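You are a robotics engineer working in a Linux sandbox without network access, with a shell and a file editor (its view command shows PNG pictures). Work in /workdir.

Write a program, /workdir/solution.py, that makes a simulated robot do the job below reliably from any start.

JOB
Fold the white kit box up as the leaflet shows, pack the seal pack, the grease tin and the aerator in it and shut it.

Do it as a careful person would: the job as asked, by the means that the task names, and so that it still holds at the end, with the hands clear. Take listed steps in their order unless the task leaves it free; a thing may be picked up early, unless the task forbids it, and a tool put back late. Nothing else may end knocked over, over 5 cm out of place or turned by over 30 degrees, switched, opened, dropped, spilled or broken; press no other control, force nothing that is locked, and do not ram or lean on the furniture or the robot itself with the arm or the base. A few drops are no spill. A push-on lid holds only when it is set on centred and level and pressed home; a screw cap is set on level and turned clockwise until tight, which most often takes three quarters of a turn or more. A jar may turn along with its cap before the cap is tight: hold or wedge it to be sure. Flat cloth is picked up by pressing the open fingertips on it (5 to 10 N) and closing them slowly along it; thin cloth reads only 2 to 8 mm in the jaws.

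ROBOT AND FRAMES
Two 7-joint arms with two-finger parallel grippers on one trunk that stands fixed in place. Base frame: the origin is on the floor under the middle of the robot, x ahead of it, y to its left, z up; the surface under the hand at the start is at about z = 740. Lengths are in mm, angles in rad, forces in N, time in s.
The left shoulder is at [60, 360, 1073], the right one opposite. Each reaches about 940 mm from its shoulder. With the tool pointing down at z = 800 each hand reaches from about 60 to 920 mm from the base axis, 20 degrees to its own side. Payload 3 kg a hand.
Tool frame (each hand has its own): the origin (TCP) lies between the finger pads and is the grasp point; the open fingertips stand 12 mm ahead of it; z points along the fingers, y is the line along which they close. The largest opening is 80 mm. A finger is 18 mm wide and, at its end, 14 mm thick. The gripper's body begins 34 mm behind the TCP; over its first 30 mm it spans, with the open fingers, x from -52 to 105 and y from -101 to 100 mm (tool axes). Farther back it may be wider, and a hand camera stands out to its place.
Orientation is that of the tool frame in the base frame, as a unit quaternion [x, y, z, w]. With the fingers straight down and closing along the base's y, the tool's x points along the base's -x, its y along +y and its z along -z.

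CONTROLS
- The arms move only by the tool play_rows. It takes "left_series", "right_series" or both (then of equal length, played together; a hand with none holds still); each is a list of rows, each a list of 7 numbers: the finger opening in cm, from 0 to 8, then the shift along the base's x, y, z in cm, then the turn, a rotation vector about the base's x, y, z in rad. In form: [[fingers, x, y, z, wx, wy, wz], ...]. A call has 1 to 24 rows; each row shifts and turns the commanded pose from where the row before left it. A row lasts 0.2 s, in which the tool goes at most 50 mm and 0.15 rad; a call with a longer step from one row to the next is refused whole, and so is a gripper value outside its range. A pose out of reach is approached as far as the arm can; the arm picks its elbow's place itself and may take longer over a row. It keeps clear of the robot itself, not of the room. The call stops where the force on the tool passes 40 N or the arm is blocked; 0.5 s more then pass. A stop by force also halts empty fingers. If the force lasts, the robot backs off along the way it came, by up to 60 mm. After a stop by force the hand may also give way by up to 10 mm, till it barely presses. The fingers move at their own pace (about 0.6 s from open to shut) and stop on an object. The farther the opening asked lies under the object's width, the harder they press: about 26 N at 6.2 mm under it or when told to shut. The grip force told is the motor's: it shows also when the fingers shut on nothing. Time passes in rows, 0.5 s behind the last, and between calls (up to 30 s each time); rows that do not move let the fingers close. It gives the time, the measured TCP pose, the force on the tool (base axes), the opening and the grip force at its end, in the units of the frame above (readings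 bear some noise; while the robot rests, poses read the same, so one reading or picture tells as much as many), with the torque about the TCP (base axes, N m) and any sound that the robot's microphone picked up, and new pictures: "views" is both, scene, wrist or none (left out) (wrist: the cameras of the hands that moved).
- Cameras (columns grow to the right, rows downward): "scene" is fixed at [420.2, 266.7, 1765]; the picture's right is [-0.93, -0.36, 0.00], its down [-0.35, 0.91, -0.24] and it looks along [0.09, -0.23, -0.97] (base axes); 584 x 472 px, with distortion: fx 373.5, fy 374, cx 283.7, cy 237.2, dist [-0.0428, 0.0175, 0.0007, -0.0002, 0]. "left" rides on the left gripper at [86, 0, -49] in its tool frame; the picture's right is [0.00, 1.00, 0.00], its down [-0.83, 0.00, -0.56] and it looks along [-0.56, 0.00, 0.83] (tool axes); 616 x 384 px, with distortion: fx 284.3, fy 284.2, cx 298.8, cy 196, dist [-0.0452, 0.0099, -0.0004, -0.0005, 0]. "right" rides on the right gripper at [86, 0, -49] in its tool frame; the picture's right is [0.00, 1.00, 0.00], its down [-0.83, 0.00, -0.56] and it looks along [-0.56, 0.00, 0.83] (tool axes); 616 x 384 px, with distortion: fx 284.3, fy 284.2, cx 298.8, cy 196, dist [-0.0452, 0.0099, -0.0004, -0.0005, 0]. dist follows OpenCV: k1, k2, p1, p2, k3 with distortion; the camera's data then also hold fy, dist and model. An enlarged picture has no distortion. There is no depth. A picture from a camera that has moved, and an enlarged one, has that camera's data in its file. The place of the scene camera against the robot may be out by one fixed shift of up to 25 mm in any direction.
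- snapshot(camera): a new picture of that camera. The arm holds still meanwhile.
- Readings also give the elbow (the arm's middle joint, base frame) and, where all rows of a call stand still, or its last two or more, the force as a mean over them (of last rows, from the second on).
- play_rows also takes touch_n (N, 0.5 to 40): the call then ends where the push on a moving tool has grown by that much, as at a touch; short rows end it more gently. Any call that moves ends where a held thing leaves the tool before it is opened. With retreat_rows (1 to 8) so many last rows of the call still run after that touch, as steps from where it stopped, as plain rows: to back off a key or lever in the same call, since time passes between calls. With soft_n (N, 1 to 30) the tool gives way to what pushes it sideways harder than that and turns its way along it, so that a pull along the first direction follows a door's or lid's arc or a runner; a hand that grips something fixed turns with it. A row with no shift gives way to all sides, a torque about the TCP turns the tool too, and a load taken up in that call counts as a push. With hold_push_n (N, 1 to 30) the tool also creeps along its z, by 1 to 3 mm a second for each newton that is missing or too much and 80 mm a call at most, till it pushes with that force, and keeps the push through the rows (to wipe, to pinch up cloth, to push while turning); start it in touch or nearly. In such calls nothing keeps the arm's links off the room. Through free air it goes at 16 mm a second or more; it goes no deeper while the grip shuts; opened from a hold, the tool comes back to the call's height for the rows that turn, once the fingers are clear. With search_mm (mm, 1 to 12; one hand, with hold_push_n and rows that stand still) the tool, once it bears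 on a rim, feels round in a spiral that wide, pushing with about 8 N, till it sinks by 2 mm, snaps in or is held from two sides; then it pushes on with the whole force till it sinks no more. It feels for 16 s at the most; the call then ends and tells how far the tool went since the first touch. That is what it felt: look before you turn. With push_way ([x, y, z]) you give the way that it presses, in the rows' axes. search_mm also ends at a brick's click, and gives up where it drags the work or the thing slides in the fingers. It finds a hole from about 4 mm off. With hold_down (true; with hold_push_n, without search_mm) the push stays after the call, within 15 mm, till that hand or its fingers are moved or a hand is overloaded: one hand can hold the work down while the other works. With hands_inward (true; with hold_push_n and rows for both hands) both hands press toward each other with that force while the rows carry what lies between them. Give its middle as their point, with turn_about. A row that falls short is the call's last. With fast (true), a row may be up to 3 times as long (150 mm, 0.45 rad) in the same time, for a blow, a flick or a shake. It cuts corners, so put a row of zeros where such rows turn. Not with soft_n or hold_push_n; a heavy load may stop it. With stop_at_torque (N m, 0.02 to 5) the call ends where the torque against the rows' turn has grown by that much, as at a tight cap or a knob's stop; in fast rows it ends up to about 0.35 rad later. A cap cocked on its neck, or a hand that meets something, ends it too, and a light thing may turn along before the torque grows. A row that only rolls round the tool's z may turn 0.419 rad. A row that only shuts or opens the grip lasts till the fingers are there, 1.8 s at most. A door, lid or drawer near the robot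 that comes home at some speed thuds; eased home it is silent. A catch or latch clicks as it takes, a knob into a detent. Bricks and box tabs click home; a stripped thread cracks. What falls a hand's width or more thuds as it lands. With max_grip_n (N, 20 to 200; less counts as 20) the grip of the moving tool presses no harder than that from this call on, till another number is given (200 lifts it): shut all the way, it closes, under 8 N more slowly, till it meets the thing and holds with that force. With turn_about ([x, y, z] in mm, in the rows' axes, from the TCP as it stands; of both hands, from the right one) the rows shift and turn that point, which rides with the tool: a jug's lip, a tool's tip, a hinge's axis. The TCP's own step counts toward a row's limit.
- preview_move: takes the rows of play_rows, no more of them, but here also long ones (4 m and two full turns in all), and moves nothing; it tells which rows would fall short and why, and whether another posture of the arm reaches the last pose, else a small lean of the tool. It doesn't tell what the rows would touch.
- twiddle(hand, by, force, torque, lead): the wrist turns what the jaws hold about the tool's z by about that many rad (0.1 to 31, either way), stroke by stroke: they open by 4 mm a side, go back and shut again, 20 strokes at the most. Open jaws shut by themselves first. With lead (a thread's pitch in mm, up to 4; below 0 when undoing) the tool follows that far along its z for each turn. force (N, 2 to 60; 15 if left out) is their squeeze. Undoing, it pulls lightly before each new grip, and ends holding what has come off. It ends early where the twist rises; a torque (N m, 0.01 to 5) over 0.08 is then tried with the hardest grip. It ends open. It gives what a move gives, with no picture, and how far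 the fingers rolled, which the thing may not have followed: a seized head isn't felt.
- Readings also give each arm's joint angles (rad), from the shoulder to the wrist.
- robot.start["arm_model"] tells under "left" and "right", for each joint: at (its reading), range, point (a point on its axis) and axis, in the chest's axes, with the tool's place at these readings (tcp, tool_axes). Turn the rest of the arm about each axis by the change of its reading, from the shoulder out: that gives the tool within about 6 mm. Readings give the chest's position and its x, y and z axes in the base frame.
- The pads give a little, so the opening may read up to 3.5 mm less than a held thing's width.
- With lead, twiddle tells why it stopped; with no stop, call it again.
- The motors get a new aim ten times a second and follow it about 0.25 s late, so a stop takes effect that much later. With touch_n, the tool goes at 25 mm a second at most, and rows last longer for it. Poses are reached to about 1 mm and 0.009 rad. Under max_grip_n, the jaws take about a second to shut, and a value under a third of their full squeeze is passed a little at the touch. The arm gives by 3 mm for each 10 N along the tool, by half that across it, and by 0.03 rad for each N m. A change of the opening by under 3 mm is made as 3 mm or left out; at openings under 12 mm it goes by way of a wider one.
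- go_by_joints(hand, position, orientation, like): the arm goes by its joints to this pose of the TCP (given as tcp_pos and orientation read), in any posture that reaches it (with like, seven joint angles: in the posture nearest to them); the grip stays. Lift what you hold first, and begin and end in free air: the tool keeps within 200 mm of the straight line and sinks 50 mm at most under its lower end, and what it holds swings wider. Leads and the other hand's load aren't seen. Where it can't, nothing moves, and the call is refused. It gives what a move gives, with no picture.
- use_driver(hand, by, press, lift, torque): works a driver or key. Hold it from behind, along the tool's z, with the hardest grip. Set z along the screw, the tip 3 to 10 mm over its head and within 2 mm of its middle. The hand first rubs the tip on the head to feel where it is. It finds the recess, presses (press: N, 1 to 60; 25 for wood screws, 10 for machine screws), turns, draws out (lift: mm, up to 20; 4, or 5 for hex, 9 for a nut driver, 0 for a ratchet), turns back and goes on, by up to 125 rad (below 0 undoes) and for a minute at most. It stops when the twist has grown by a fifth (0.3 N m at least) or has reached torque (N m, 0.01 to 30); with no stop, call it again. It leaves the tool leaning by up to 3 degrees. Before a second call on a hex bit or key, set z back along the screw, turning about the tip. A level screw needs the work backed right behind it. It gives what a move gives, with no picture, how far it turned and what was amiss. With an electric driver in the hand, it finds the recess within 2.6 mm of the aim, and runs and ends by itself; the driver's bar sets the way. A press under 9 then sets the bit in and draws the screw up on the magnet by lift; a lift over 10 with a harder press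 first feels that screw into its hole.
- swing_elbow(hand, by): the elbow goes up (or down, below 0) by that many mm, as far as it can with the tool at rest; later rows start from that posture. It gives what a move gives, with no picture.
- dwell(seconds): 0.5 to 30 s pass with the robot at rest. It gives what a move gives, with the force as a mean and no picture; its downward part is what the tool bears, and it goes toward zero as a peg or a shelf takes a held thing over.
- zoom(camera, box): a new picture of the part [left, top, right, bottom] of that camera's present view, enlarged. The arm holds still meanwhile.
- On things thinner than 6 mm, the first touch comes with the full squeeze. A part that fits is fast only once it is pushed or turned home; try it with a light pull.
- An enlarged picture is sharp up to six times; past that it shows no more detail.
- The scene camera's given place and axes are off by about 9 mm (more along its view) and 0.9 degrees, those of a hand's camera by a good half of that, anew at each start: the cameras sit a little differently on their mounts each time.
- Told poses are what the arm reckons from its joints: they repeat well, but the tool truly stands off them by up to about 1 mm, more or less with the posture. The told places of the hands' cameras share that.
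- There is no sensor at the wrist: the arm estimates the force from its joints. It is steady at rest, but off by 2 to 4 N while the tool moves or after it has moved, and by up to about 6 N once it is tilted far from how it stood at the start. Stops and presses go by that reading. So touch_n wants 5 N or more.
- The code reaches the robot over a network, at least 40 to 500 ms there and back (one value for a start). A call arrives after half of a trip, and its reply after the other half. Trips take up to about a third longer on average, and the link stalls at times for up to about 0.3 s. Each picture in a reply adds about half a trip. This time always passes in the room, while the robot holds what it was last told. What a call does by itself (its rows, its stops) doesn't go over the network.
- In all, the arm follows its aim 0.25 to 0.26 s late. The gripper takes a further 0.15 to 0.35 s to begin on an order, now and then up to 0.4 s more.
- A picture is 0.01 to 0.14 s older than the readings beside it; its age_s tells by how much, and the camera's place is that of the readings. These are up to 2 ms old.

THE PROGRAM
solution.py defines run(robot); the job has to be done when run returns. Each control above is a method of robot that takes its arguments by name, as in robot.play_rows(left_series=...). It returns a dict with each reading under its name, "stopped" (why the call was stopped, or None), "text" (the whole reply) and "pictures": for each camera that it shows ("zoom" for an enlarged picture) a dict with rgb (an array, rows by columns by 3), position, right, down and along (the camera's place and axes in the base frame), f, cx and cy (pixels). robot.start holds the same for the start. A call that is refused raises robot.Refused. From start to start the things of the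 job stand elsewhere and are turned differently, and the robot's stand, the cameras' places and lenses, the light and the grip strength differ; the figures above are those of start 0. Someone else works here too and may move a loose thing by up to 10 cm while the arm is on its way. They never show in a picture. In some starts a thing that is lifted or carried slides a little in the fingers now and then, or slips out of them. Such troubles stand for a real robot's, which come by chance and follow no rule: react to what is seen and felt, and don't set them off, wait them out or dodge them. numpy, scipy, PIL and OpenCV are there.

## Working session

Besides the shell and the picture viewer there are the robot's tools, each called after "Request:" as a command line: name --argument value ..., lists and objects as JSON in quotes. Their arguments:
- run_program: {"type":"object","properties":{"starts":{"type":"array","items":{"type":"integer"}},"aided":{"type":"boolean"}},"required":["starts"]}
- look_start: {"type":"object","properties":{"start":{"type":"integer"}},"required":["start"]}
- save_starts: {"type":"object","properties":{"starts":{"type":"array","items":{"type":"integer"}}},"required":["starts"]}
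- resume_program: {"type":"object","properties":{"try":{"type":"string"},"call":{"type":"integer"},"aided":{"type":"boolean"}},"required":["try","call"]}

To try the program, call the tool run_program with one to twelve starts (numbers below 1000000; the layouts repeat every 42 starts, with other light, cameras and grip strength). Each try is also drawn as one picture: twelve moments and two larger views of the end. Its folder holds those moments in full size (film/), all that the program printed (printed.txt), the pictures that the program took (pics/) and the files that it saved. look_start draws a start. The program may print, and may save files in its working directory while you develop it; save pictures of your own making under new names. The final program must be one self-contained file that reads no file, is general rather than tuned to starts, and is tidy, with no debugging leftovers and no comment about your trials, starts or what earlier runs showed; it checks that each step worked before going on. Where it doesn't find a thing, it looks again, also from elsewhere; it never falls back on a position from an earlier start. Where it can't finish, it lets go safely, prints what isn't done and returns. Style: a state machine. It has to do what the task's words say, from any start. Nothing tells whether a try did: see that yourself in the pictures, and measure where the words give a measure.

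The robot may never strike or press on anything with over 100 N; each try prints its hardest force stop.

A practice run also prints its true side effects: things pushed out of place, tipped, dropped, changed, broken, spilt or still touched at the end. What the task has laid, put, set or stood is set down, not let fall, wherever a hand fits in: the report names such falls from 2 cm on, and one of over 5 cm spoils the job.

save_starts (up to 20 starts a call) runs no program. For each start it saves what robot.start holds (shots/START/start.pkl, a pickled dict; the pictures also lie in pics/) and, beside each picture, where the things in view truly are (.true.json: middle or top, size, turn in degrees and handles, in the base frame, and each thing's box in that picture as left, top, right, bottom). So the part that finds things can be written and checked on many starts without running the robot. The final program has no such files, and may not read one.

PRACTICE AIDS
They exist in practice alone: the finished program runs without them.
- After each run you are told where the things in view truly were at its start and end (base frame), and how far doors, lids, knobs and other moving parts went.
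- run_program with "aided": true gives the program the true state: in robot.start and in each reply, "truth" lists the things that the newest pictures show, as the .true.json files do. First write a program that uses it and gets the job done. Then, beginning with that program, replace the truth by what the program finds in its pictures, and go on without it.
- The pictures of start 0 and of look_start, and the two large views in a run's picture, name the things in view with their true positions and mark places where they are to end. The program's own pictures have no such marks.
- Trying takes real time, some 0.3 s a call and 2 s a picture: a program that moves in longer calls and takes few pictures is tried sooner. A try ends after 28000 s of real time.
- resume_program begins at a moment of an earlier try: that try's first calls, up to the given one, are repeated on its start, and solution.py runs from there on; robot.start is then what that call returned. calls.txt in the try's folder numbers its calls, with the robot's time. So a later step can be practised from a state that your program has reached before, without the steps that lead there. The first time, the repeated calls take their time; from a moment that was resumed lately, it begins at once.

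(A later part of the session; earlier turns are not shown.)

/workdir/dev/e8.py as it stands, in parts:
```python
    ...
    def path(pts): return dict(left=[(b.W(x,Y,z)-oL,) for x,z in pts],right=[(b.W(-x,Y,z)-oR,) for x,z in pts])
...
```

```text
truly, at the start (base frame, mm): white kit box middle [730.0, -18.0, 741.0], turned 1.0 degrees; seal pack middle [684.0, 434.0, 750.0], turned -172.0 degrees; white kit box inside top [729.0, -16.0, 743.0], turned 1.0 degrees; grease tin middle [866.0, 418.0, 750.0], turned -13.0 degrees; aerator middle [731.0, -415.0, 749.0], turned 75.0 degrees; white kit box left front ear middle [617.0, -143.0, 741.0], turned to -0.0 degrees (shut 90.0, open 0.0); white kit box lid flap middle [722.0, 330.0, 741.0], turned to 0.0 degrees (shut 90.0, open 0.0); white kit box left lid wing middle [618.0, 219.0, 741.0], turned to 0.0 degrees (shut 90.0, open 0.0); white kit box wall top middle [733.0, -166.0, 741.0], turned to -0.0 degrees (shut 90.0, open 0.0); white kit box inner wall middle [733.0, -193.0, 741.0], turned to 0.0 degrees (shut 90.0, open 0.0); white kit box front wall middle [732.0, -138.0, 741.0], turned to -0.0 degrees (shut 90.0, open 0.0); white kit box lid middle [724.0, 219.0, 741.0], turned to 0.0 degrees (shut 90.0, open 0.0); white kit box left side middle [614.0, -20.0, 741.0], turned to 0.0 degrees (shut 90.0, open 0.0); white kit box left back ear middle [611.0, 100.0, 741.0], turned to 0.0 degrees (shut 90.0, open 0.0); white kit box right lid wing middle [830.0, 224.0, 741.0], turned to 0.0 degrees (shut 90.0, open 0.0); white kit box back wall middle [727.0, 103.0, 741.0], turned to -0.0 degrees (shut 90.0, open 0.0)
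truly, at the end (base frame, mm): white kit box inside top [631.0, -87.0, 743.0], turned 1.0 degrees; white kit box wall top middle [632.0, -182.0, 790.0], turned to 84.6 degrees (shut 90.0, open 0.0); white kit box lid flap middle [632.0, -175.0, 769.0], turned to 89.4 degrees (shut 90.0, open 0.0); white kit box front wall middle [632.0, -186.0, 766.0], turned to 89.4 degrees (shut 90.0, open 0.0); white kit box inner wall middle [632.0, -178.0, 767.0], turned to 94.5 degrees (shut 90.0, open 0.0); white kit box lid middle [630.0, -84.0, 789.0], turned to 90.7 degrees (shut 90.0, open 0.0); white kit box right lid wing middle [718.0, -85.0, 770.0], turned to 87.7 degrees (shut 90.0, open 0.0); white kit box right side middle [722.0, -87.0, 766.0], turned to 89.2 degrees (shut 90.0, open 0.0); white kit box back wall middle [629.0, 8.0, 766.0], turned to 89.7 degrees (shut 90.0, open 0.0); white kit box left lid wing middle [543.0, -88.0, 770.0], turned to 87.8 degrees (shut 90.0, open 0.0); white kit box left side middle [539.0, -90.0, 766.0], turned to 89.8 degrees (shut 90.0, open 0.0); leaflet middle [1023.0, 24.0, 873.0], turned -93.0 degrees
truly, parts that move: white kit box left front ear turns from 90 (shut) to 0 (open) degrees: -0 at the start, -19.3 to 134.7 on the way, 89.6 at the end; white kit box lid flap turns from 90 (shut) to 0 (open) degrees: 0 at the start, -15.9 to 109.2 on the way, 89.4 at the end; white kit box left lid wing turns from 90 (shut) to 0 (open) degrees: 0 at the start, -0.3 to 103 on the way, 87.8 at the end; white kit box wall top turns from 90 (shut) to 0 (open) degrees: -0 at the start, -0 to 97.1 on the way, 84.6 at the end; white kit box inner wall turns from 90 (shut) to 0 (open) degrees: 0 at the start, 0 to 108.6 on the way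, 94.5 at the end; white kit box front wall turns from 90 (shut) to 0 (open) degrees: -0 at the start, -0 to 91.3 on the way, 89.4 at the end; white kit box lid turns from 90 (shut) to 0 (open) degrees: 0 at the start, -1.6 to 90.7 on the way, 90.7 at the end; white kit box left side turns from 90 (shut) to 0 (open) degrees: 0 at the start, -0.1 to 144.7 on the way, 89.8 at the end
The box is folded, packed and shut.

start 107: the program ran to its end; ended at 776 s after 378 calls; force stops 0; side effects: none; picture: runs/098_start107/film.png
truly, at the start (base frame, mm): white kit box middle [593.0, 125.0, 741.0], turned 163.0 degrees; seal pack middle [468.0, 395.0, 750.0], turned 17.0 degrees; white kit box inside top [592.0, 124.0, 743.0], turned 163.0 degrees; grease tin middle [423.0, 247.0, 750.0], turned -177.0 degrees; aerator middle [599.0, -394.0, 749.0], turned 107.0 degrees; white kit box right front ear middle [519.0, 276.0, 741.0], turned to -0.0 degrees (shut 90.0, open 0.0); white kit box left lid wing middle [623.0, -135.0, 741.0], turned to 0.0 degrees (shut 90.0, open 0.0); white kit box lid middle [523.0, -101.0, 741.0], turned to 0.0 degrees (shut 90.0, open 0.0); white kit box lid flap middle [490.0, -207.0, 741.0], turned to 0.0 degrees (shut 90.0, open 0.0); white kit box inner wall middle [645.0, 292.0, 741.0], turned to 0.0 degrees (shut 90.0, open 0.0); white kit box wall top middle [637.0, 267.0, 741.0], turned to -0.0 degrees (shut 90.0, open 0.0); white kit box front wall middle [628.0, 241.0, 741.0], turned to -0.0 degrees (shut 90.0, open 0.0); white kit box left back ear middle [667.0, -24.0, 741.0], turned to 0.0 degrees (shut 90.0, open 0.0); white kit box back wall middle [557.0, 10.0, 741.0], turned to -0.0 degrees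 (shut 90.0, open 0.0); white kit box right lid wing middle [421.0, -72.0, 741.0], turned to 0.0 degrees (shut 90.0, open 0.0); white kit box right side middle [482.0, 159.0, 741.0], turned to 0.0 degrees (shut 90.0, open 0.0)
truly, at the end (base frame, mm): white kit box inside top [565.0, 93.0, 743.0], turned -180.0 degrees; white kit box wall top middle [564.0, 188.0, 790.0], turned to 84.7 degrees (shut 90.0, open 0.0); white kit box lid flap middle [565.0, 180.0, 768.0], turned to 88.0 degrees (shut 90.0, open 0.0); white kit box front wall middle [564.0, 192.0, 766.0], turned to 89.4 degrees (shut 90.0, open 0.0); white kit box inner wall middle [564.0, 184.0, 767.0], turned to 94.5 degrees (shut 90.0, open 0.0); white kit box lid middle [565.0, 89.0, 789.0], turned to 91.9 degrees (shut 90.0, open 0.0); white kit box left lid wing middle [653.0, 92.0, 770.0], turned to 87.7 degrees (shut 90.0, open 0.0); white kit box left side middle [657.0, 95.0, 766.0], turned to 89.2 degrees (shut 90.0, open 0.0); white kit box back wall middle [566.0, -3.0, 766.0], turned to 88.6 degrees (shut 90.0, open 0.0); white kit box right lid wing middle [477.0, 91.0, 770.0], turned to 87.8 degrees (shut 90.0, open 0.0); white kit box right side middle [474.0, 94.0, 766.0], turned to 89.9 degrees (shut 90.0, open 0.0); leaflet middle [947.0, 157.0, 873.0], turned -90.0 degrees
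truly, parts that move: white kit box right front ear turns from 90 (shut) to 0 (open) degrees: -0 at the start, -20.6 to 134.9 on the way, 89.6 at the end; white kit box left lid wing turns from 90 (shut) to 0 (open) degrees: 0 at the start, 0 to 103.1 on the way, 87.7 at the end; white kit box lid turns from 90 (shut) to 0 (open) degrees: 0 at the start, -1.6 to 91.9 on the way, 91.9 at the end; white kit box lid flap turns from 90 (shut) to 0 (open) degrees: 0 at the start, -15.1 to 108 on the way, 88 at the end; white kit box inner wall turns from 90 (shut) to 0 (open) degrees: 0 at the start, 0 to 108.4 on the way, 94.5 at the end; white kit box wall top turns from 90 (shut) to 0 (open) degrees: -0 at the start, -0 to 96.9 on the way, 84.7 at the end; white kit box front wall turns from 90 (shut) to 0 (open) degrees: -0 at the start, -0 to 91.3 on the way, 89.4 at the end; white kit box left back ear turns from 90 (shut) to 0 (open) degrees: 0 at the start, -7.1 to 134.9 on the way, 90 at the end
The box is folded, packed and shut.

start 108: the program ran to its end; ended at 729 s after 384 calls; force stops 0; side effects: none; picture: runs/098_start108/film.png
truly, at the start (base frame, mm): white kit box middle [580.0, 10.0, 741.0], turned 176.0 degrees; seal pack middle [757.0, 238.0, 750.0], turned 52.0 degrees; white kit box inside top [580.0, 8.0, 743.0], turned 176.0 degrees; grease tin middle [816.0, 340.0, 750.0], turned -145.0 degrees; aerator middle [653.0, -572.0, 749.0], turned 133.0 degrees; white kit box lid flap middle [553.0, -336.0, 741.0], turned to 0.0 degrees (shut 90.0, open 0.0); white kit box lid middle [561.0, -226.0, 741.0], turned to 0.0 degrees (shut 90.0, open 0.0); white kit box left lid wing middle [667.0, -237.0, 741.0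], turned to 0.0 degrees (shut 90.0, open 0.0); white kit box right lid wing middle [456.0, -221.0, 741.0], turned to 0.0 degrees (shut 90.0, open 0.0); white kit box back wall middle [570.0, -111.0, 741.0], turned to -0.0 degrees (shut 90.0, open 0.0); white kit box left back ear middle [686.0, -119.0, 741.0], turned to 0.0 degrees (shut 90.0, open 0.0); white kit box right back ear middle [455.0, -101.0, 741.0], turned to 0.0 degrees (shut 90.0, open 0.0); white kit box inner wall middle [594.0, 184.0, 741.0], turned to 0.0 degrees (shut 90.0, open 0.0); white kit box wall top middle [591.0, 157.0, 741.0], turned to -0.0 degrees (shut 90.0, open 0.0); white kit box right front ear middle [474.0, 141.0, 741.0], turned to -0.0 degrees (shut 90.0, open 0.0); white kit box front wall middle [589.0, 130.0, 741.0], turned to -0.0 degrees (shut 90.0, open 0.0)
truly, at the end (base frame, mm): white kit box inside top [553.0, 93.0, 743.0], turned -177.0 degrees; white kit box wall top middle [549.0, 188.0, 790.0], turned to 83.8 degrees (shut 90.0, open 0.0); white kit box lid flap middle [549.0, 180.0, 768.0], turned to 87.3 degrees (shut 90.0, open 0.0); white kit box front wall middle [549.0, 191.0, 766.0], turned to 89.4 degrees (shut 90.0, open 0.0); white kit box inner wall middle [549.0, 184.0, 767.0], turned to 95.3 degrees (shut 90.0, open 0.0); white kit box lid middle [554.0, 88.0, 789.0], turned to 92.5 degrees (shut 90.0, open 0.0); white kit box left lid wing middle [641.0, 95.0, 770.0], turned to 87.7 degrees (shut 90.0, open 0.0); white kit box left side middle [645.0, 99.0, 766.0], turned to 89.2 degrees (shut 90.0, open 0.0); white kit box back wall middle [558.0, -3.0, 766.0], turned to 88.0 degrees (shut 90.0, open 0.0); white kit box right lid wing middle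 [466.0, 87.0, 770.0], turned to 87.8 degrees (shut 90.0, open 0.0); white kit box right side middle [462.0, 90.0, 766.0], turned to 89.9 degrees (shut 90.0, open 0.0); leaflet middle [919.0, -201.0, 873.0], turned -96.0 degrees
truly, parts that move: white kit box lid flap turns from 90 (shut) to 0 (open) degrees: 0 at the start, -16 to 107.8 on the way, 87.3 at the end; white kit box lid turns from 90 (shut) to 0 (open) degrees: 0 at the start, -1.6 to 92.5 on the way, 92.5 at the end; white kit box left lid wing turns from 90 (shut) to 0 (open) degrees: 0 at the start, 0 to 103.3 on the way, 87.7 at the end; white kit box right lid wing turns from 90 (shut) to 0 (open) degrees: 0 at the start, -0.1 to 104.4 on the way, 87.8 at the end; white kit box back wall turns from 90 (shut) to 0 (open) degrees: -0 at the start, -2.8 to 90.4 on the way, 88 at the end; white kit box left back ear turns from 90 (shut) to 0 (open) degrees: 0 at the start, -9.1 to 134.5 on the way, 90.2 at the end; white kit box right back ear turns from 90 (shut) to 0 (open) degrees: 0 at the start, -20.7 to 135 on the way, 89.5 at the end; white kit box inner wall turns from 90 (shut) to 0 (open) degrees: 0 at the start, 0 to 109.7 on the way, 95.3 at the end
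The box is folded, packed and shut.

start 109: the program ran to its end; ended at 951 s after 423 calls; force stops 1, the hardest at 40 N; side effects: none; picture: runs/098_start109/film.png
truly, at the start (base frame, mm): white kit box middle [597.0, 86.0, 741.0], turned -180.0 degrees; seal pack middle [417.0, 246.0, 750.0], turned -106.0 degrees; white kit box inside top [597.0, 85.0, 743.0], turned -180.0 degrees; grease tin middle [734.0, 342.0, 750.0], turned 153.0 degrees; aerator middle [499.0, -433.0, 749.0], turned 150.0 degrees; white kit box right lid wing middle [493.0, -154.0, 741.0], turned to 0.0 degrees (shut 90.0, open 0.0); white kit box lid flap middle [600.0, -261.0, 741.0], turned to 0.0 degrees (shut 90.0, open 0.0); white kit box lid middle [599.0, -150.0, 741.0], turned to 0.0 degrees (shut 90.0, open 0.0); white kit box right back ear middle [482.0, -35.0, 741.0], turned to 0.0 degrees (shut 90.0, open 0.0); white kit box left lid wing middle [704.0, -152.0, 741.0], turned to 0.0 degrees (shut 90.0, open 0.0); white kit box back wall middle [598.0, -34.0, 741.0], turned to -0.0 degrees (shut 90.0, open 0.0); white kit box inner wall middle [595.0, 262.0, 741.0], turned to 0.0 degrees (shut 90.0, open 0.0); white kit box wall top middle [596.0, 235.0, 741.0], turned to -0.0 degrees (shut 90.0, open 0.0); white kit box front wall middle [596.0, 207.0, 741.0], turned to -0.0 degrees (shut 90.0, open 0.0); white kit box left back ear middle [713.0, -33.0, 741.0], turned to 0.0 degrees (shut 90.0, open 0.0); white kit box right front ear middle [480.0, 208.0, 741.0], turned to -0.0 degrees (shut 90.0, open 0.0)
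truly, at the end (base frame, mm): white kit box inside top [555.0, 95.0, 743.0], turned -179.0 degrees; white kit box wall top middle [552.0, 190.0, 790.0], turned to 85.8 degrees (shut 90.0, open 0.0); white kit box front wall middle [552.0, 194.0, 766.0], turned to 89.4 degrees (shut 90.0, open 0.0); white kit box lid flap middle [553.0, 183.0, 768.0], turned to 89.3 degrees (shut 90.0, open 0.0); white kit box inner wall middle [552.0, 186.0, 766.0], turned to 93.4 degrees (shut 90.0, open 0.0); white kit box lid middle [555.0, 92.0, 788.0], turned to 90.9 degrees (shut 90.0, open 0.0); white kit box left lid wing middle [642.0, 97.0, 770.0], turned to 87.7 degrees (shut 90.0, open 0.0); white kit box left side middle [646.0, 99.0, 766.0], turned to 89.2 degrees (shut 90.0, open 0.0); white kit box back wall middle [557.0, 0.0, 766.0], turned to 89.8 degrees (shut 90.0, open 0.0); white kit box right lid wing middle [467.0, 93.0, 770.0], turned to 87.8 degrees (shut 90.0, open 0.0); white kit box right side middle [463.0, 95.0, 766.0], turned to 89.9 degrees (shut 90.0, open 0.0); leaflet middle [924.0, -74.0, 873.0], turned -89.0 degrees
truly, parts that move: white kit box right lid wing turns from 90 (shut) to 0 (open) degrees: 0 at the start, -0.3 to 104.1 on the way, 87.8 at the end; white kit box lid flap turns from 90 (shut) to 0 (open) degrees: 0 at the start, -15.7 to 108.4 on the way, 89.3 at the end; white kit box lid turns from 90 (shut) to 0 (open) degrees: 0 at the start, -1.5 to 90.9 on the way, 90.9 at the end; white kit box right back ear turns from 90 (shut) to 0 (open) degrees: 0 at the start, -21.7 to 135.2 on the way, 89.6 at the end; white kit box left lid wing turns from 90 (shut) to 0 (open) degrees: 0 at the start, 0 to 103.2 on the way, 87.7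 at the end; white kit box back wall turns from 90 (shut) to 0 (open) degrees: -0 at the start, -2.9 to 90.5 on the way, 89.8 at the end; white kit box inner wall turns from 90 (shut) to 0 (open) degrees: 0 at the start, 0 to 109.5 on the way, 93.4 at the end; white kit box wall top turns from 90 (shut) to 0 (open) degrees: -0 at the start, -0 to 97.2 on the way, 85.8 at the end
sides: stopped in row 6 (left hand): the force on the tool passed its limit at 40 N (the readings are from after the stop); the commanded pose is now the measured one
The box is folded, packed and shut.

start 110: the program ran to its end; ended at 779 s after 364 calls; force stops 0; side effects: none; picture: runs/098_start110/film.png
truly, at the start (base frame, mm): white kit box middle [704.0, -24.0, 741.0], turned -174.0 degrees; seal pack middle [719.0, 254.0, 750.0], turned -168.0 degrees; white kit box inside top [704.0, -26.0, 743.0], turned -174.0 degrees; grease tin middle [592.0, 405.0, 750.0], turned 176.0 degrees; aerator middle [689.0, -443.0, 749.0], turned 46.0 degrees; white kit box right back ear middle [602.0, -156.0, 741.0], turned to 0.0 degrees (shut 90.0, open 0.0); white kit box right lid wing middle [625.0, -274.0, 741.0], turned to 0.0 degrees (shut 90.0, open 0.0); white kit box lid middle [730.0, -259.0, 741.0], turned to 0.0 degrees (shut 90.0, open 0.0); white kit box back wall middle [717.0, -144.0, 741.0], turned to -0.0 degrees (shut 90.0, open 0.0); white kit box right side middle [589.0, -37.0, 741.0], turned to 0.0 degrees (shut 90.0, open 0.0); white kit box inner wall middle [684.0, 150.0, 741.0], turned to 0.0 degrees (shut 90.0, open 0.0); white kit box lid flap middle [743.0, -369.0, 741.0], turned to 0.0 degrees (shut 90.0, open 0.0); white kit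 box wall top middle [687.0, 123.0, 741.0], turned to -0.0 degrees (shut 90.0, open 0.0); white kit box right front ear middle [575.0, 85.0, 741.0], turned to -0.0 degrees (shut 90.0, open 0.0); white kit box left lid wing middle [836.0, -250.0, 741.0], turned to 0.0 degrees (shut 90.0, open 0.0); white kit box front wall middle [690.0, 96.0, 741.0], turned to -0.0 degrees (shut 90.0, open 0.0)
truly, at the end (base frame, mm): white kit box inside top [588.0, 92.0, 743.0], turned -178.0 degrees; white kit box wall top middle [585.0, 187.0, 790.0], turned to 85.8 degrees (shut 90.0, open 0.0); white kit box front wall middle [585.0, 190.0, 766.0], turned to 89.4 degrees (shut 90.0, open 0.0); white kit box lid flap middle [585.0, 180.0, 768.0], turned to 88.8 degrees (shut 90.0, open 0.0); white kit box inner wall middle [585.0, 183.0, 766.0], turned to 93.4 degrees (shut 90.0, open 0.0); white kit box lid middle [588.0, 88.0, 789.0], turned to 91.3 degrees (shut 90.0, open 0.0); white kit box left lid wing middle [676.0, 94.0, 770.0], turned to 87.7 degrees (shut 90.0, open 0.0); white kit box left side middle [680.0, 97.0, 766.0], turned to 89.2 degrees (shut 90.0, open 0.0); white kit box back wall middle [592.0, -3.0, 766.0], turned to 89.3 degrees (shut 90.0, open 0.0); white kit box right lid wing middle [501.0, 88.0, 770.0], turned to 87.8 degrees (shut 90.0, open 0.0); white kit box right side middle [497.0, 90.0, 766.0], turned to 89.9 degrees (shut 90.0, open 0.0); leaflet middle [978.0, 18.0, 873.0], turned -90.0 degrees
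truly, parts that move: white kit box right back ear turns from 90 (shut) to 0 (open) degrees: 0 at the start, -11.9 to 135 on the way, 89.5 at the end; white kit box right lid wing turns from 90 (shut) to 0 (open) degrees: 0 at the start, 0 to 103.4 on the way, 87.8 at the end; white kit box lid turns from 90 (shut) to 0 (open) degrees: 0 at the start, -1.7 to 91.3 on the way, 91.3 at the end; white kit box back wall turns from 90 (shut) to 0 (open) degrees: -0 at the start, -2.9 to 90.5 on the way, 89.3 at the end; white kit box right side turns from 90 (shut) to 0 (open) degrees: 0 at the start, -0.1 to 141.6 on the way, 89.9 at the end; white kit box inner wall turns from 90 (shut) to 0 (open) degrees: 0 at the start, 0 to 108.7 on the way, 93.4 at the end; white kit box lid flap turns from 90 (shut) to 0 (open) degrees: 0 at the start, -15.9 to 103.7 on the way, 88.8 at the end; white kit box wall top turns from 90 (shut) to 0 (open) degrees: -0 at the start, -0 to 97.3 on the way, 85.8 at the end
The box is folded, packed and shut.

start 111: the program ran to its end; ended at 832 s after 439 calls; force stops 0; side effects: none; picture: runs/098_start111/film.png
truly, at the start (base frame, mm): white kit box middle [643.0, 89.0, 741.0], turned -171.0 degrees; seal pack middle [629.0, 480.0, 750.0], turned 107.0 degrees; white kit box inside top [643.0, 87.0, 743.0], turned -171.0 degrees; grease tin middle [866.0, 223.0, 750.0], turned 174.0 degrees; aerator middle [651.0, -441.0, 749.0], turned -177.0 degrees; white kit box right front ear middle [509.0, 191.0, 741.0], turned to -0.0 degrees (shut 90.0, open 0.0); white kit box inner wall middle [614.0, 262.0, 741.0], turned to 0.0 degrees (shut 90.0, open 0.0); white kit box wall top middle [619.0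, 235.0, 741.0], turned to -0.0 degrees (shut 90.0, open 0.0); white kit box front wall middle [623.0, 208.0, 741.0], turned to -0.0 degrees (shut 90.0, open 0.0); white kit box right lid wing middle [578.0, -165.0, 741.0], turned to 0.0 degrees (shut 90.0, open 0.0); white kit box lid middle [682.0, -144.0, 741.0], turned to 0.0 degrees (shut 90.0, open 0.0); white kit box right back ear middle [549.0, -49.0, 741.0], turned to 0.0 degrees (shut 90.0, open 0.0); white kit box back wall middle [663.0, -30.0, 741.0], turned to -0.0 degrees (shut 90.0, open 0.0); white kit box right side middle [529.0, 70.0, 741.0], turned to 0.0 degrees (shut 90.0, open 0.0); white kit box lid flap middle [700.0, -254.0, 741.0], turned to 0.0 degrees (shut 90.0, open 0.0); white kit box left front ear middle [737.0, 228.0, 741.0], turned to -0.0 degrees (shut 90.0, open 0.0)
truly, at the end (base frame, mm): white kit box inside top [590.0, 89.0, 743.0], turned -178.0 degrees; white kit box wall top middle [586.0, 185.0, 790.0], turned to 85.3 degrees (shut 90.0, open 0.0); white kit box lid flap middle [586.0, 177.0, 769.0], turned to 89.9 degrees (shut 90.0, open 0.0); white kit box front wall middle [586.0, 188.0, 766.0], turned to 89.4 degrees (shut 90.0, open 0.0); white kit box inner wall middle [586.0, 181.0, 766.0], turned to 93.8 degrees (shut 90.0, open 0.0); white kit box lid middle [590.0, 86.0, 789.0], turned to 90.3 degrees (shut 90.0, open 0.0); white kit box left lid wing middle [677.0, 92.0, 770.0], turned to 87.6 degrees (shut 90.0, open 0.0); white kit box left side middle [681.0, 94.0, 766.0], turned to 89.1 degrees (shut 90.0, open 0.0); white kit box back wall middle [593.0, -6.0, 766.0], turned to 90.0 degrees (shut 90.0, open 0.0); white kit box right lid wing middle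 [502.0, 86.0, 770.0], turned to 87.8 degrees (shut 90.0, open 0.0); white kit box right side middle [498.0, 88.0, 766.0], turned to 89.7 degrees (shut 90.0, open 0.0)
truly, parts that move: white kit box right front ear turns from 90 (shut) to 0 (open) degrees: -0 at the start, -22.3 to 134.3 on the way, 89.6 at the end; white kit box inner wall turns from 90 (shut) to 0 (open) degrees: 0 at the start, 0 to 109.6 on the way, 93.8 at the end; white kit box wall top turns from 90 (shut) to 0 (open) degrees: -0 at the start, -0 to 97.1 on the way, 85.3 at the end; white kit box front wall turns from 90 (shut) to 0 (open) degrees: -0 at the start, -0 to 91.3 on the way, 89.4 at the end; white kit box right lid wing turns from 90 (shut) to 0 (open) degrees: 0 at the start, 0 to 103.4 on the way, 87.8 at the end; white kit box lid turns from 90 (shut) to 0 (open) degrees: 0 at the start, -1.7 to 90.3 on the way, 90.3 at the end; white kit box right back ear turns from 90 (shut) to 0 (open) degrees: 0 at the start, -22.7 to 134.6 on the way, 89.9 at the end; white kit box back wall turns from 90 (shut) to 0 (open) degrees: -0 at the start, -3.1 to 90.4 on the way, 90 at the end
pack: a finger came down on something by the seal pack
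The box is folded, packed and shut.
```

```bash
cd /workdir; cmp solution.py /tmp/final_v1.py && echo same; ls runs/098_start105 runs/098_start105/film; ls runs/098_start105/pics | tail -30; ls runs/098_start105/pics | wc -l; tail -45 runs/098_start100/calls.txt
```

```text
same
runs/098_start105:
calls.txt
film
film.png
pics
printed.txt
solution.py

runs/098_start105/film:
00_0s.png
01_33s.png
02_69s.png
03_106s.png
04_153s.png
05_214s.png
06_266s.png
07_371s.png
08_513s.png
09_638s.png
10_746s.png
11_845s.png
421_left.json
421_left.png
423_left.json
423_left.png
434_left.json
434_left.png
435_right.json
435_right.png
438_right.json
438_right.png
440_right.json
440_right.png
452_left.json
452_left.png
453_right.json
453_right.png
455_left.json
455_left.png
456_right.json
456_right.png
459_left.json
459_left.png
473_left.json
473_left.png
474_right.json
474_right.png
489_left.json
489_left.png
490_right.json
490_right.png
154
339 752.0 s play_rows
340 757.8 s play_rows
341 761.5 s play_rows
342 763.4 s play_rows
343 765.6 s play_rows
344 767.0 s play_rows
345 768.7 s play_rows
346 773.3 s play_rows
347 773.8 s snapshot
348 774.5 s snapshot
349 776.7 s play_rows
350 777.2 s snapshot
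351 778.0 s snapshot
352 783.6 s play_rows
353 786.9 s play_rows
354 787.4 s snapshot
355 789.6 s play_rows
356 791.2 s play_rows
357 797.0 s play_rows
358 799.5 s play_rows
359 801.1 s play_rows
360 806.0 s play_rows
361 809.4 s play_rows
362 814.5 s play_rows
363 816.5 s play_rows
364 821.1 s play_rows
365 823.0 s go_by_joints
366 826.8 s play_rows
367 827.3 s snapshot
368 828.0 s snapshot
369 838.8 s play_rows
370 841.7 s play_rows
371 844.8 s play_rows
372 847.8 s play_rows
373 850.2 s play_rows
374 852.1 s play_rows
375 854.5 s play_rows
376 860.5 s dwell
377 862.7 s play_rows
378 864.2 s play_rows
379 869.0 s play_rows
380 873.7 s go_by_joints
381 878.3 s play_rows
382 878.7 s snapshot
383 879.4 s snapshot
```

```bash
cd /workdir; cat > dev/chk.py <<'E'
import sys,glob,os,re
from PIL import Image,ImageDraw
run=sys.argv[1]; ds=sorted(glob.glob(f'runs/{run}_start*'))
W,H=400,250
sheet=Image.new('RGB',(W*4,H*((len(ds)+1)//2)))
for k,d in enumerate(ds):
    ps=sorted(glob.glob(d+'/pics/*.png'),key=lambda p:int(os.path.basename(p).split('_')[0]))
    for j,p in enumerate((ps[-7],ps[-2])):
        im=Image.open(p).convert('RGB').crop((108,40,508,290)).resize((W,H))
        ImageDraw.Draw(im).text((4,4),d[-3:]+' '+os.path.basename(p),fill=(255,255,0))
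        sheet.paste(im,(W*(2*(k%2)+j),H*(k//2)))
sheet.save('dev/chk.png')
E
python3 dev/chk.py 098
```

```text
(no output)
```

View /workdir/dev/chk.png

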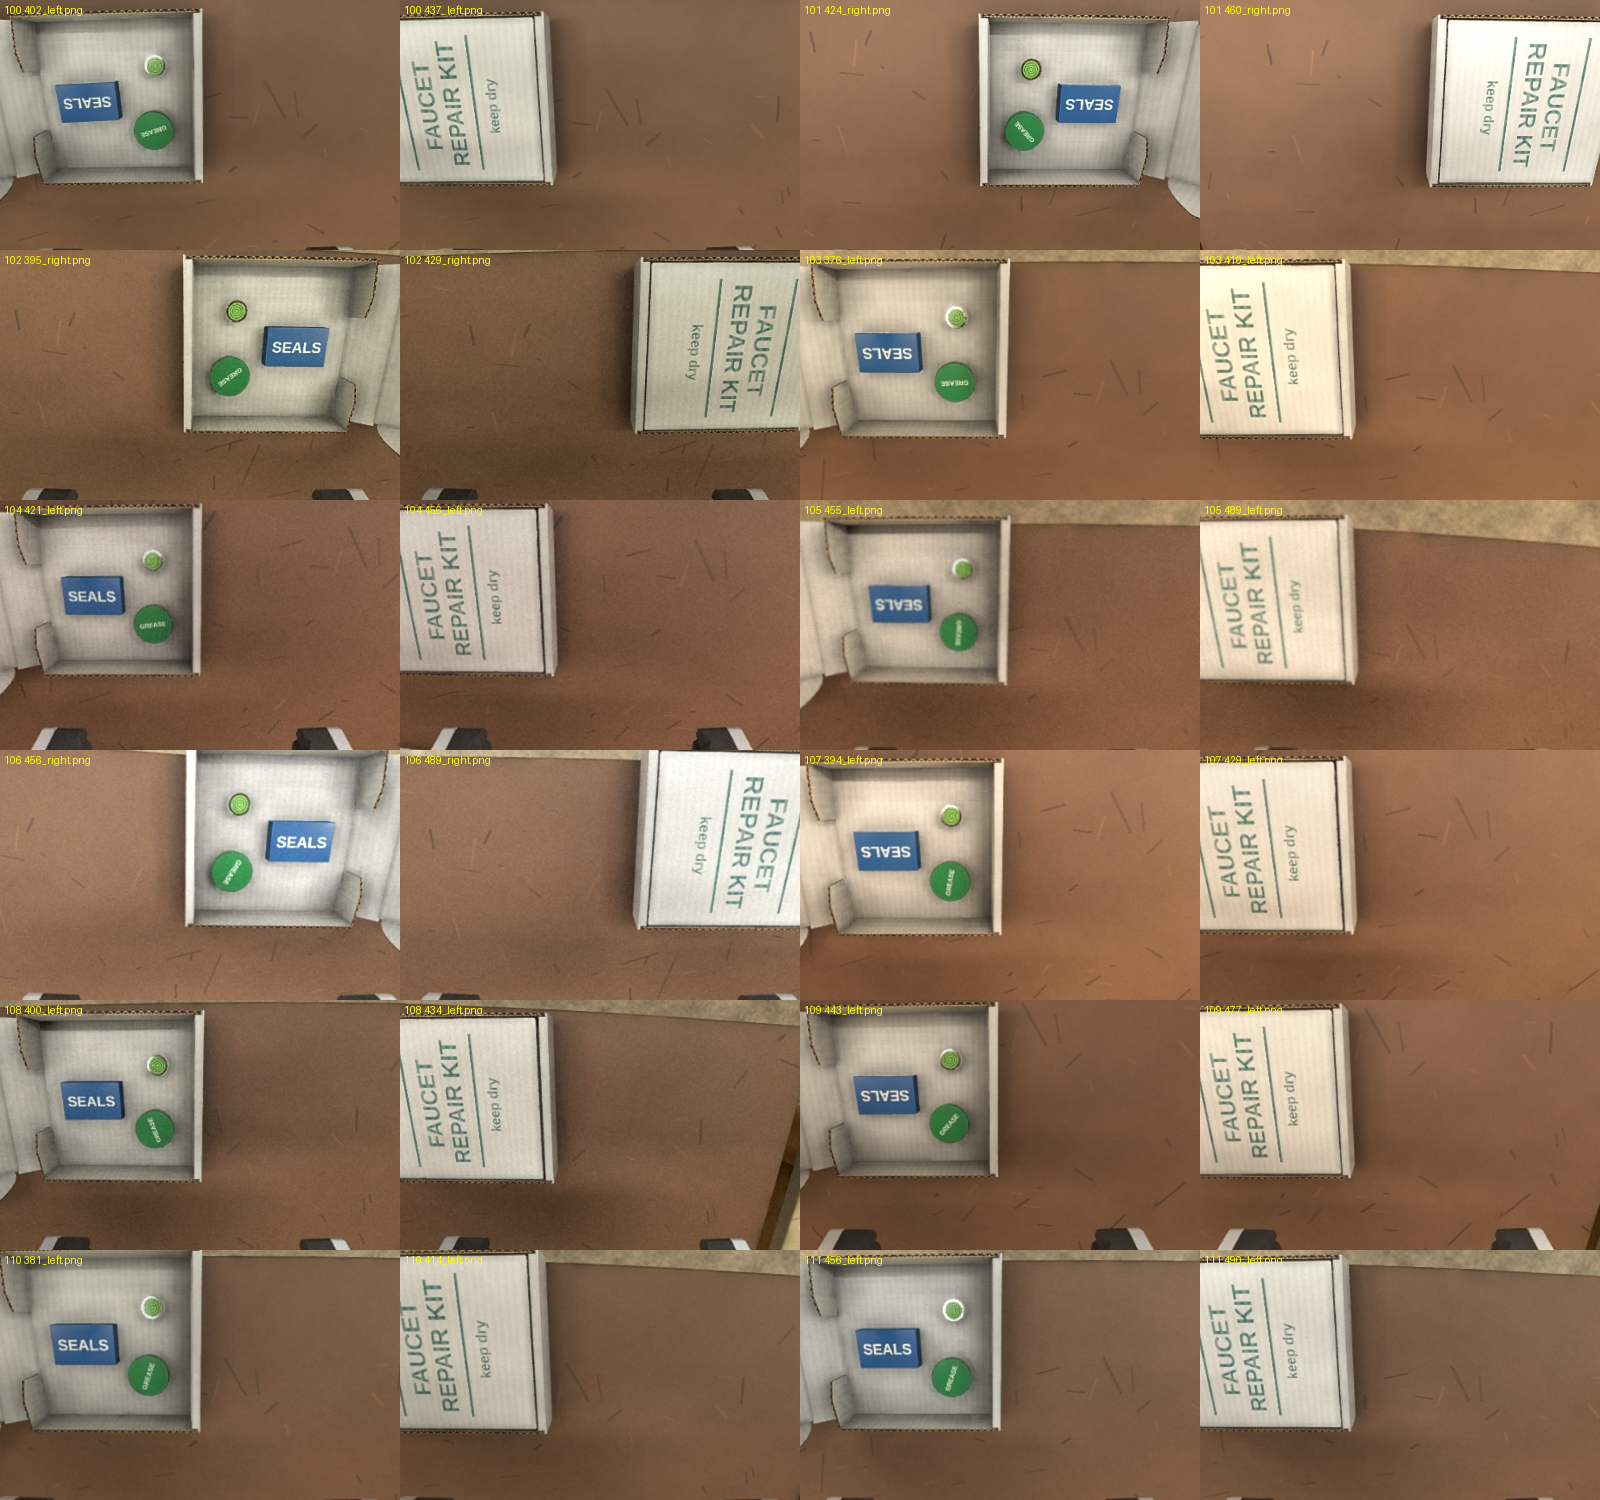

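```bash
cd /workdir; python3 - <<'E'
import glob,os
from PIL import Image,ImageDraw
ps=sorted(glob.glob('runs/098_start111/pics/*.png'),key=lambda p:int(os.path.basename(p).split('_')[0]))
sel=ps[-32:-16]
W,H=308,192
s=Image.new('RGB',(W*4,H*4))
for k,p in enumerate(sel):
    im=Image.open(p).convert('RGB').resize((W,H)); ImageDraw.Draw(im).text((4,4),os.path.basename(p),fill=(255,255,0)); s.paste(im,(W*(k%4),H*(k//4)))
s.save('dev/chk111.png')
E
```

```text
(no output)
```

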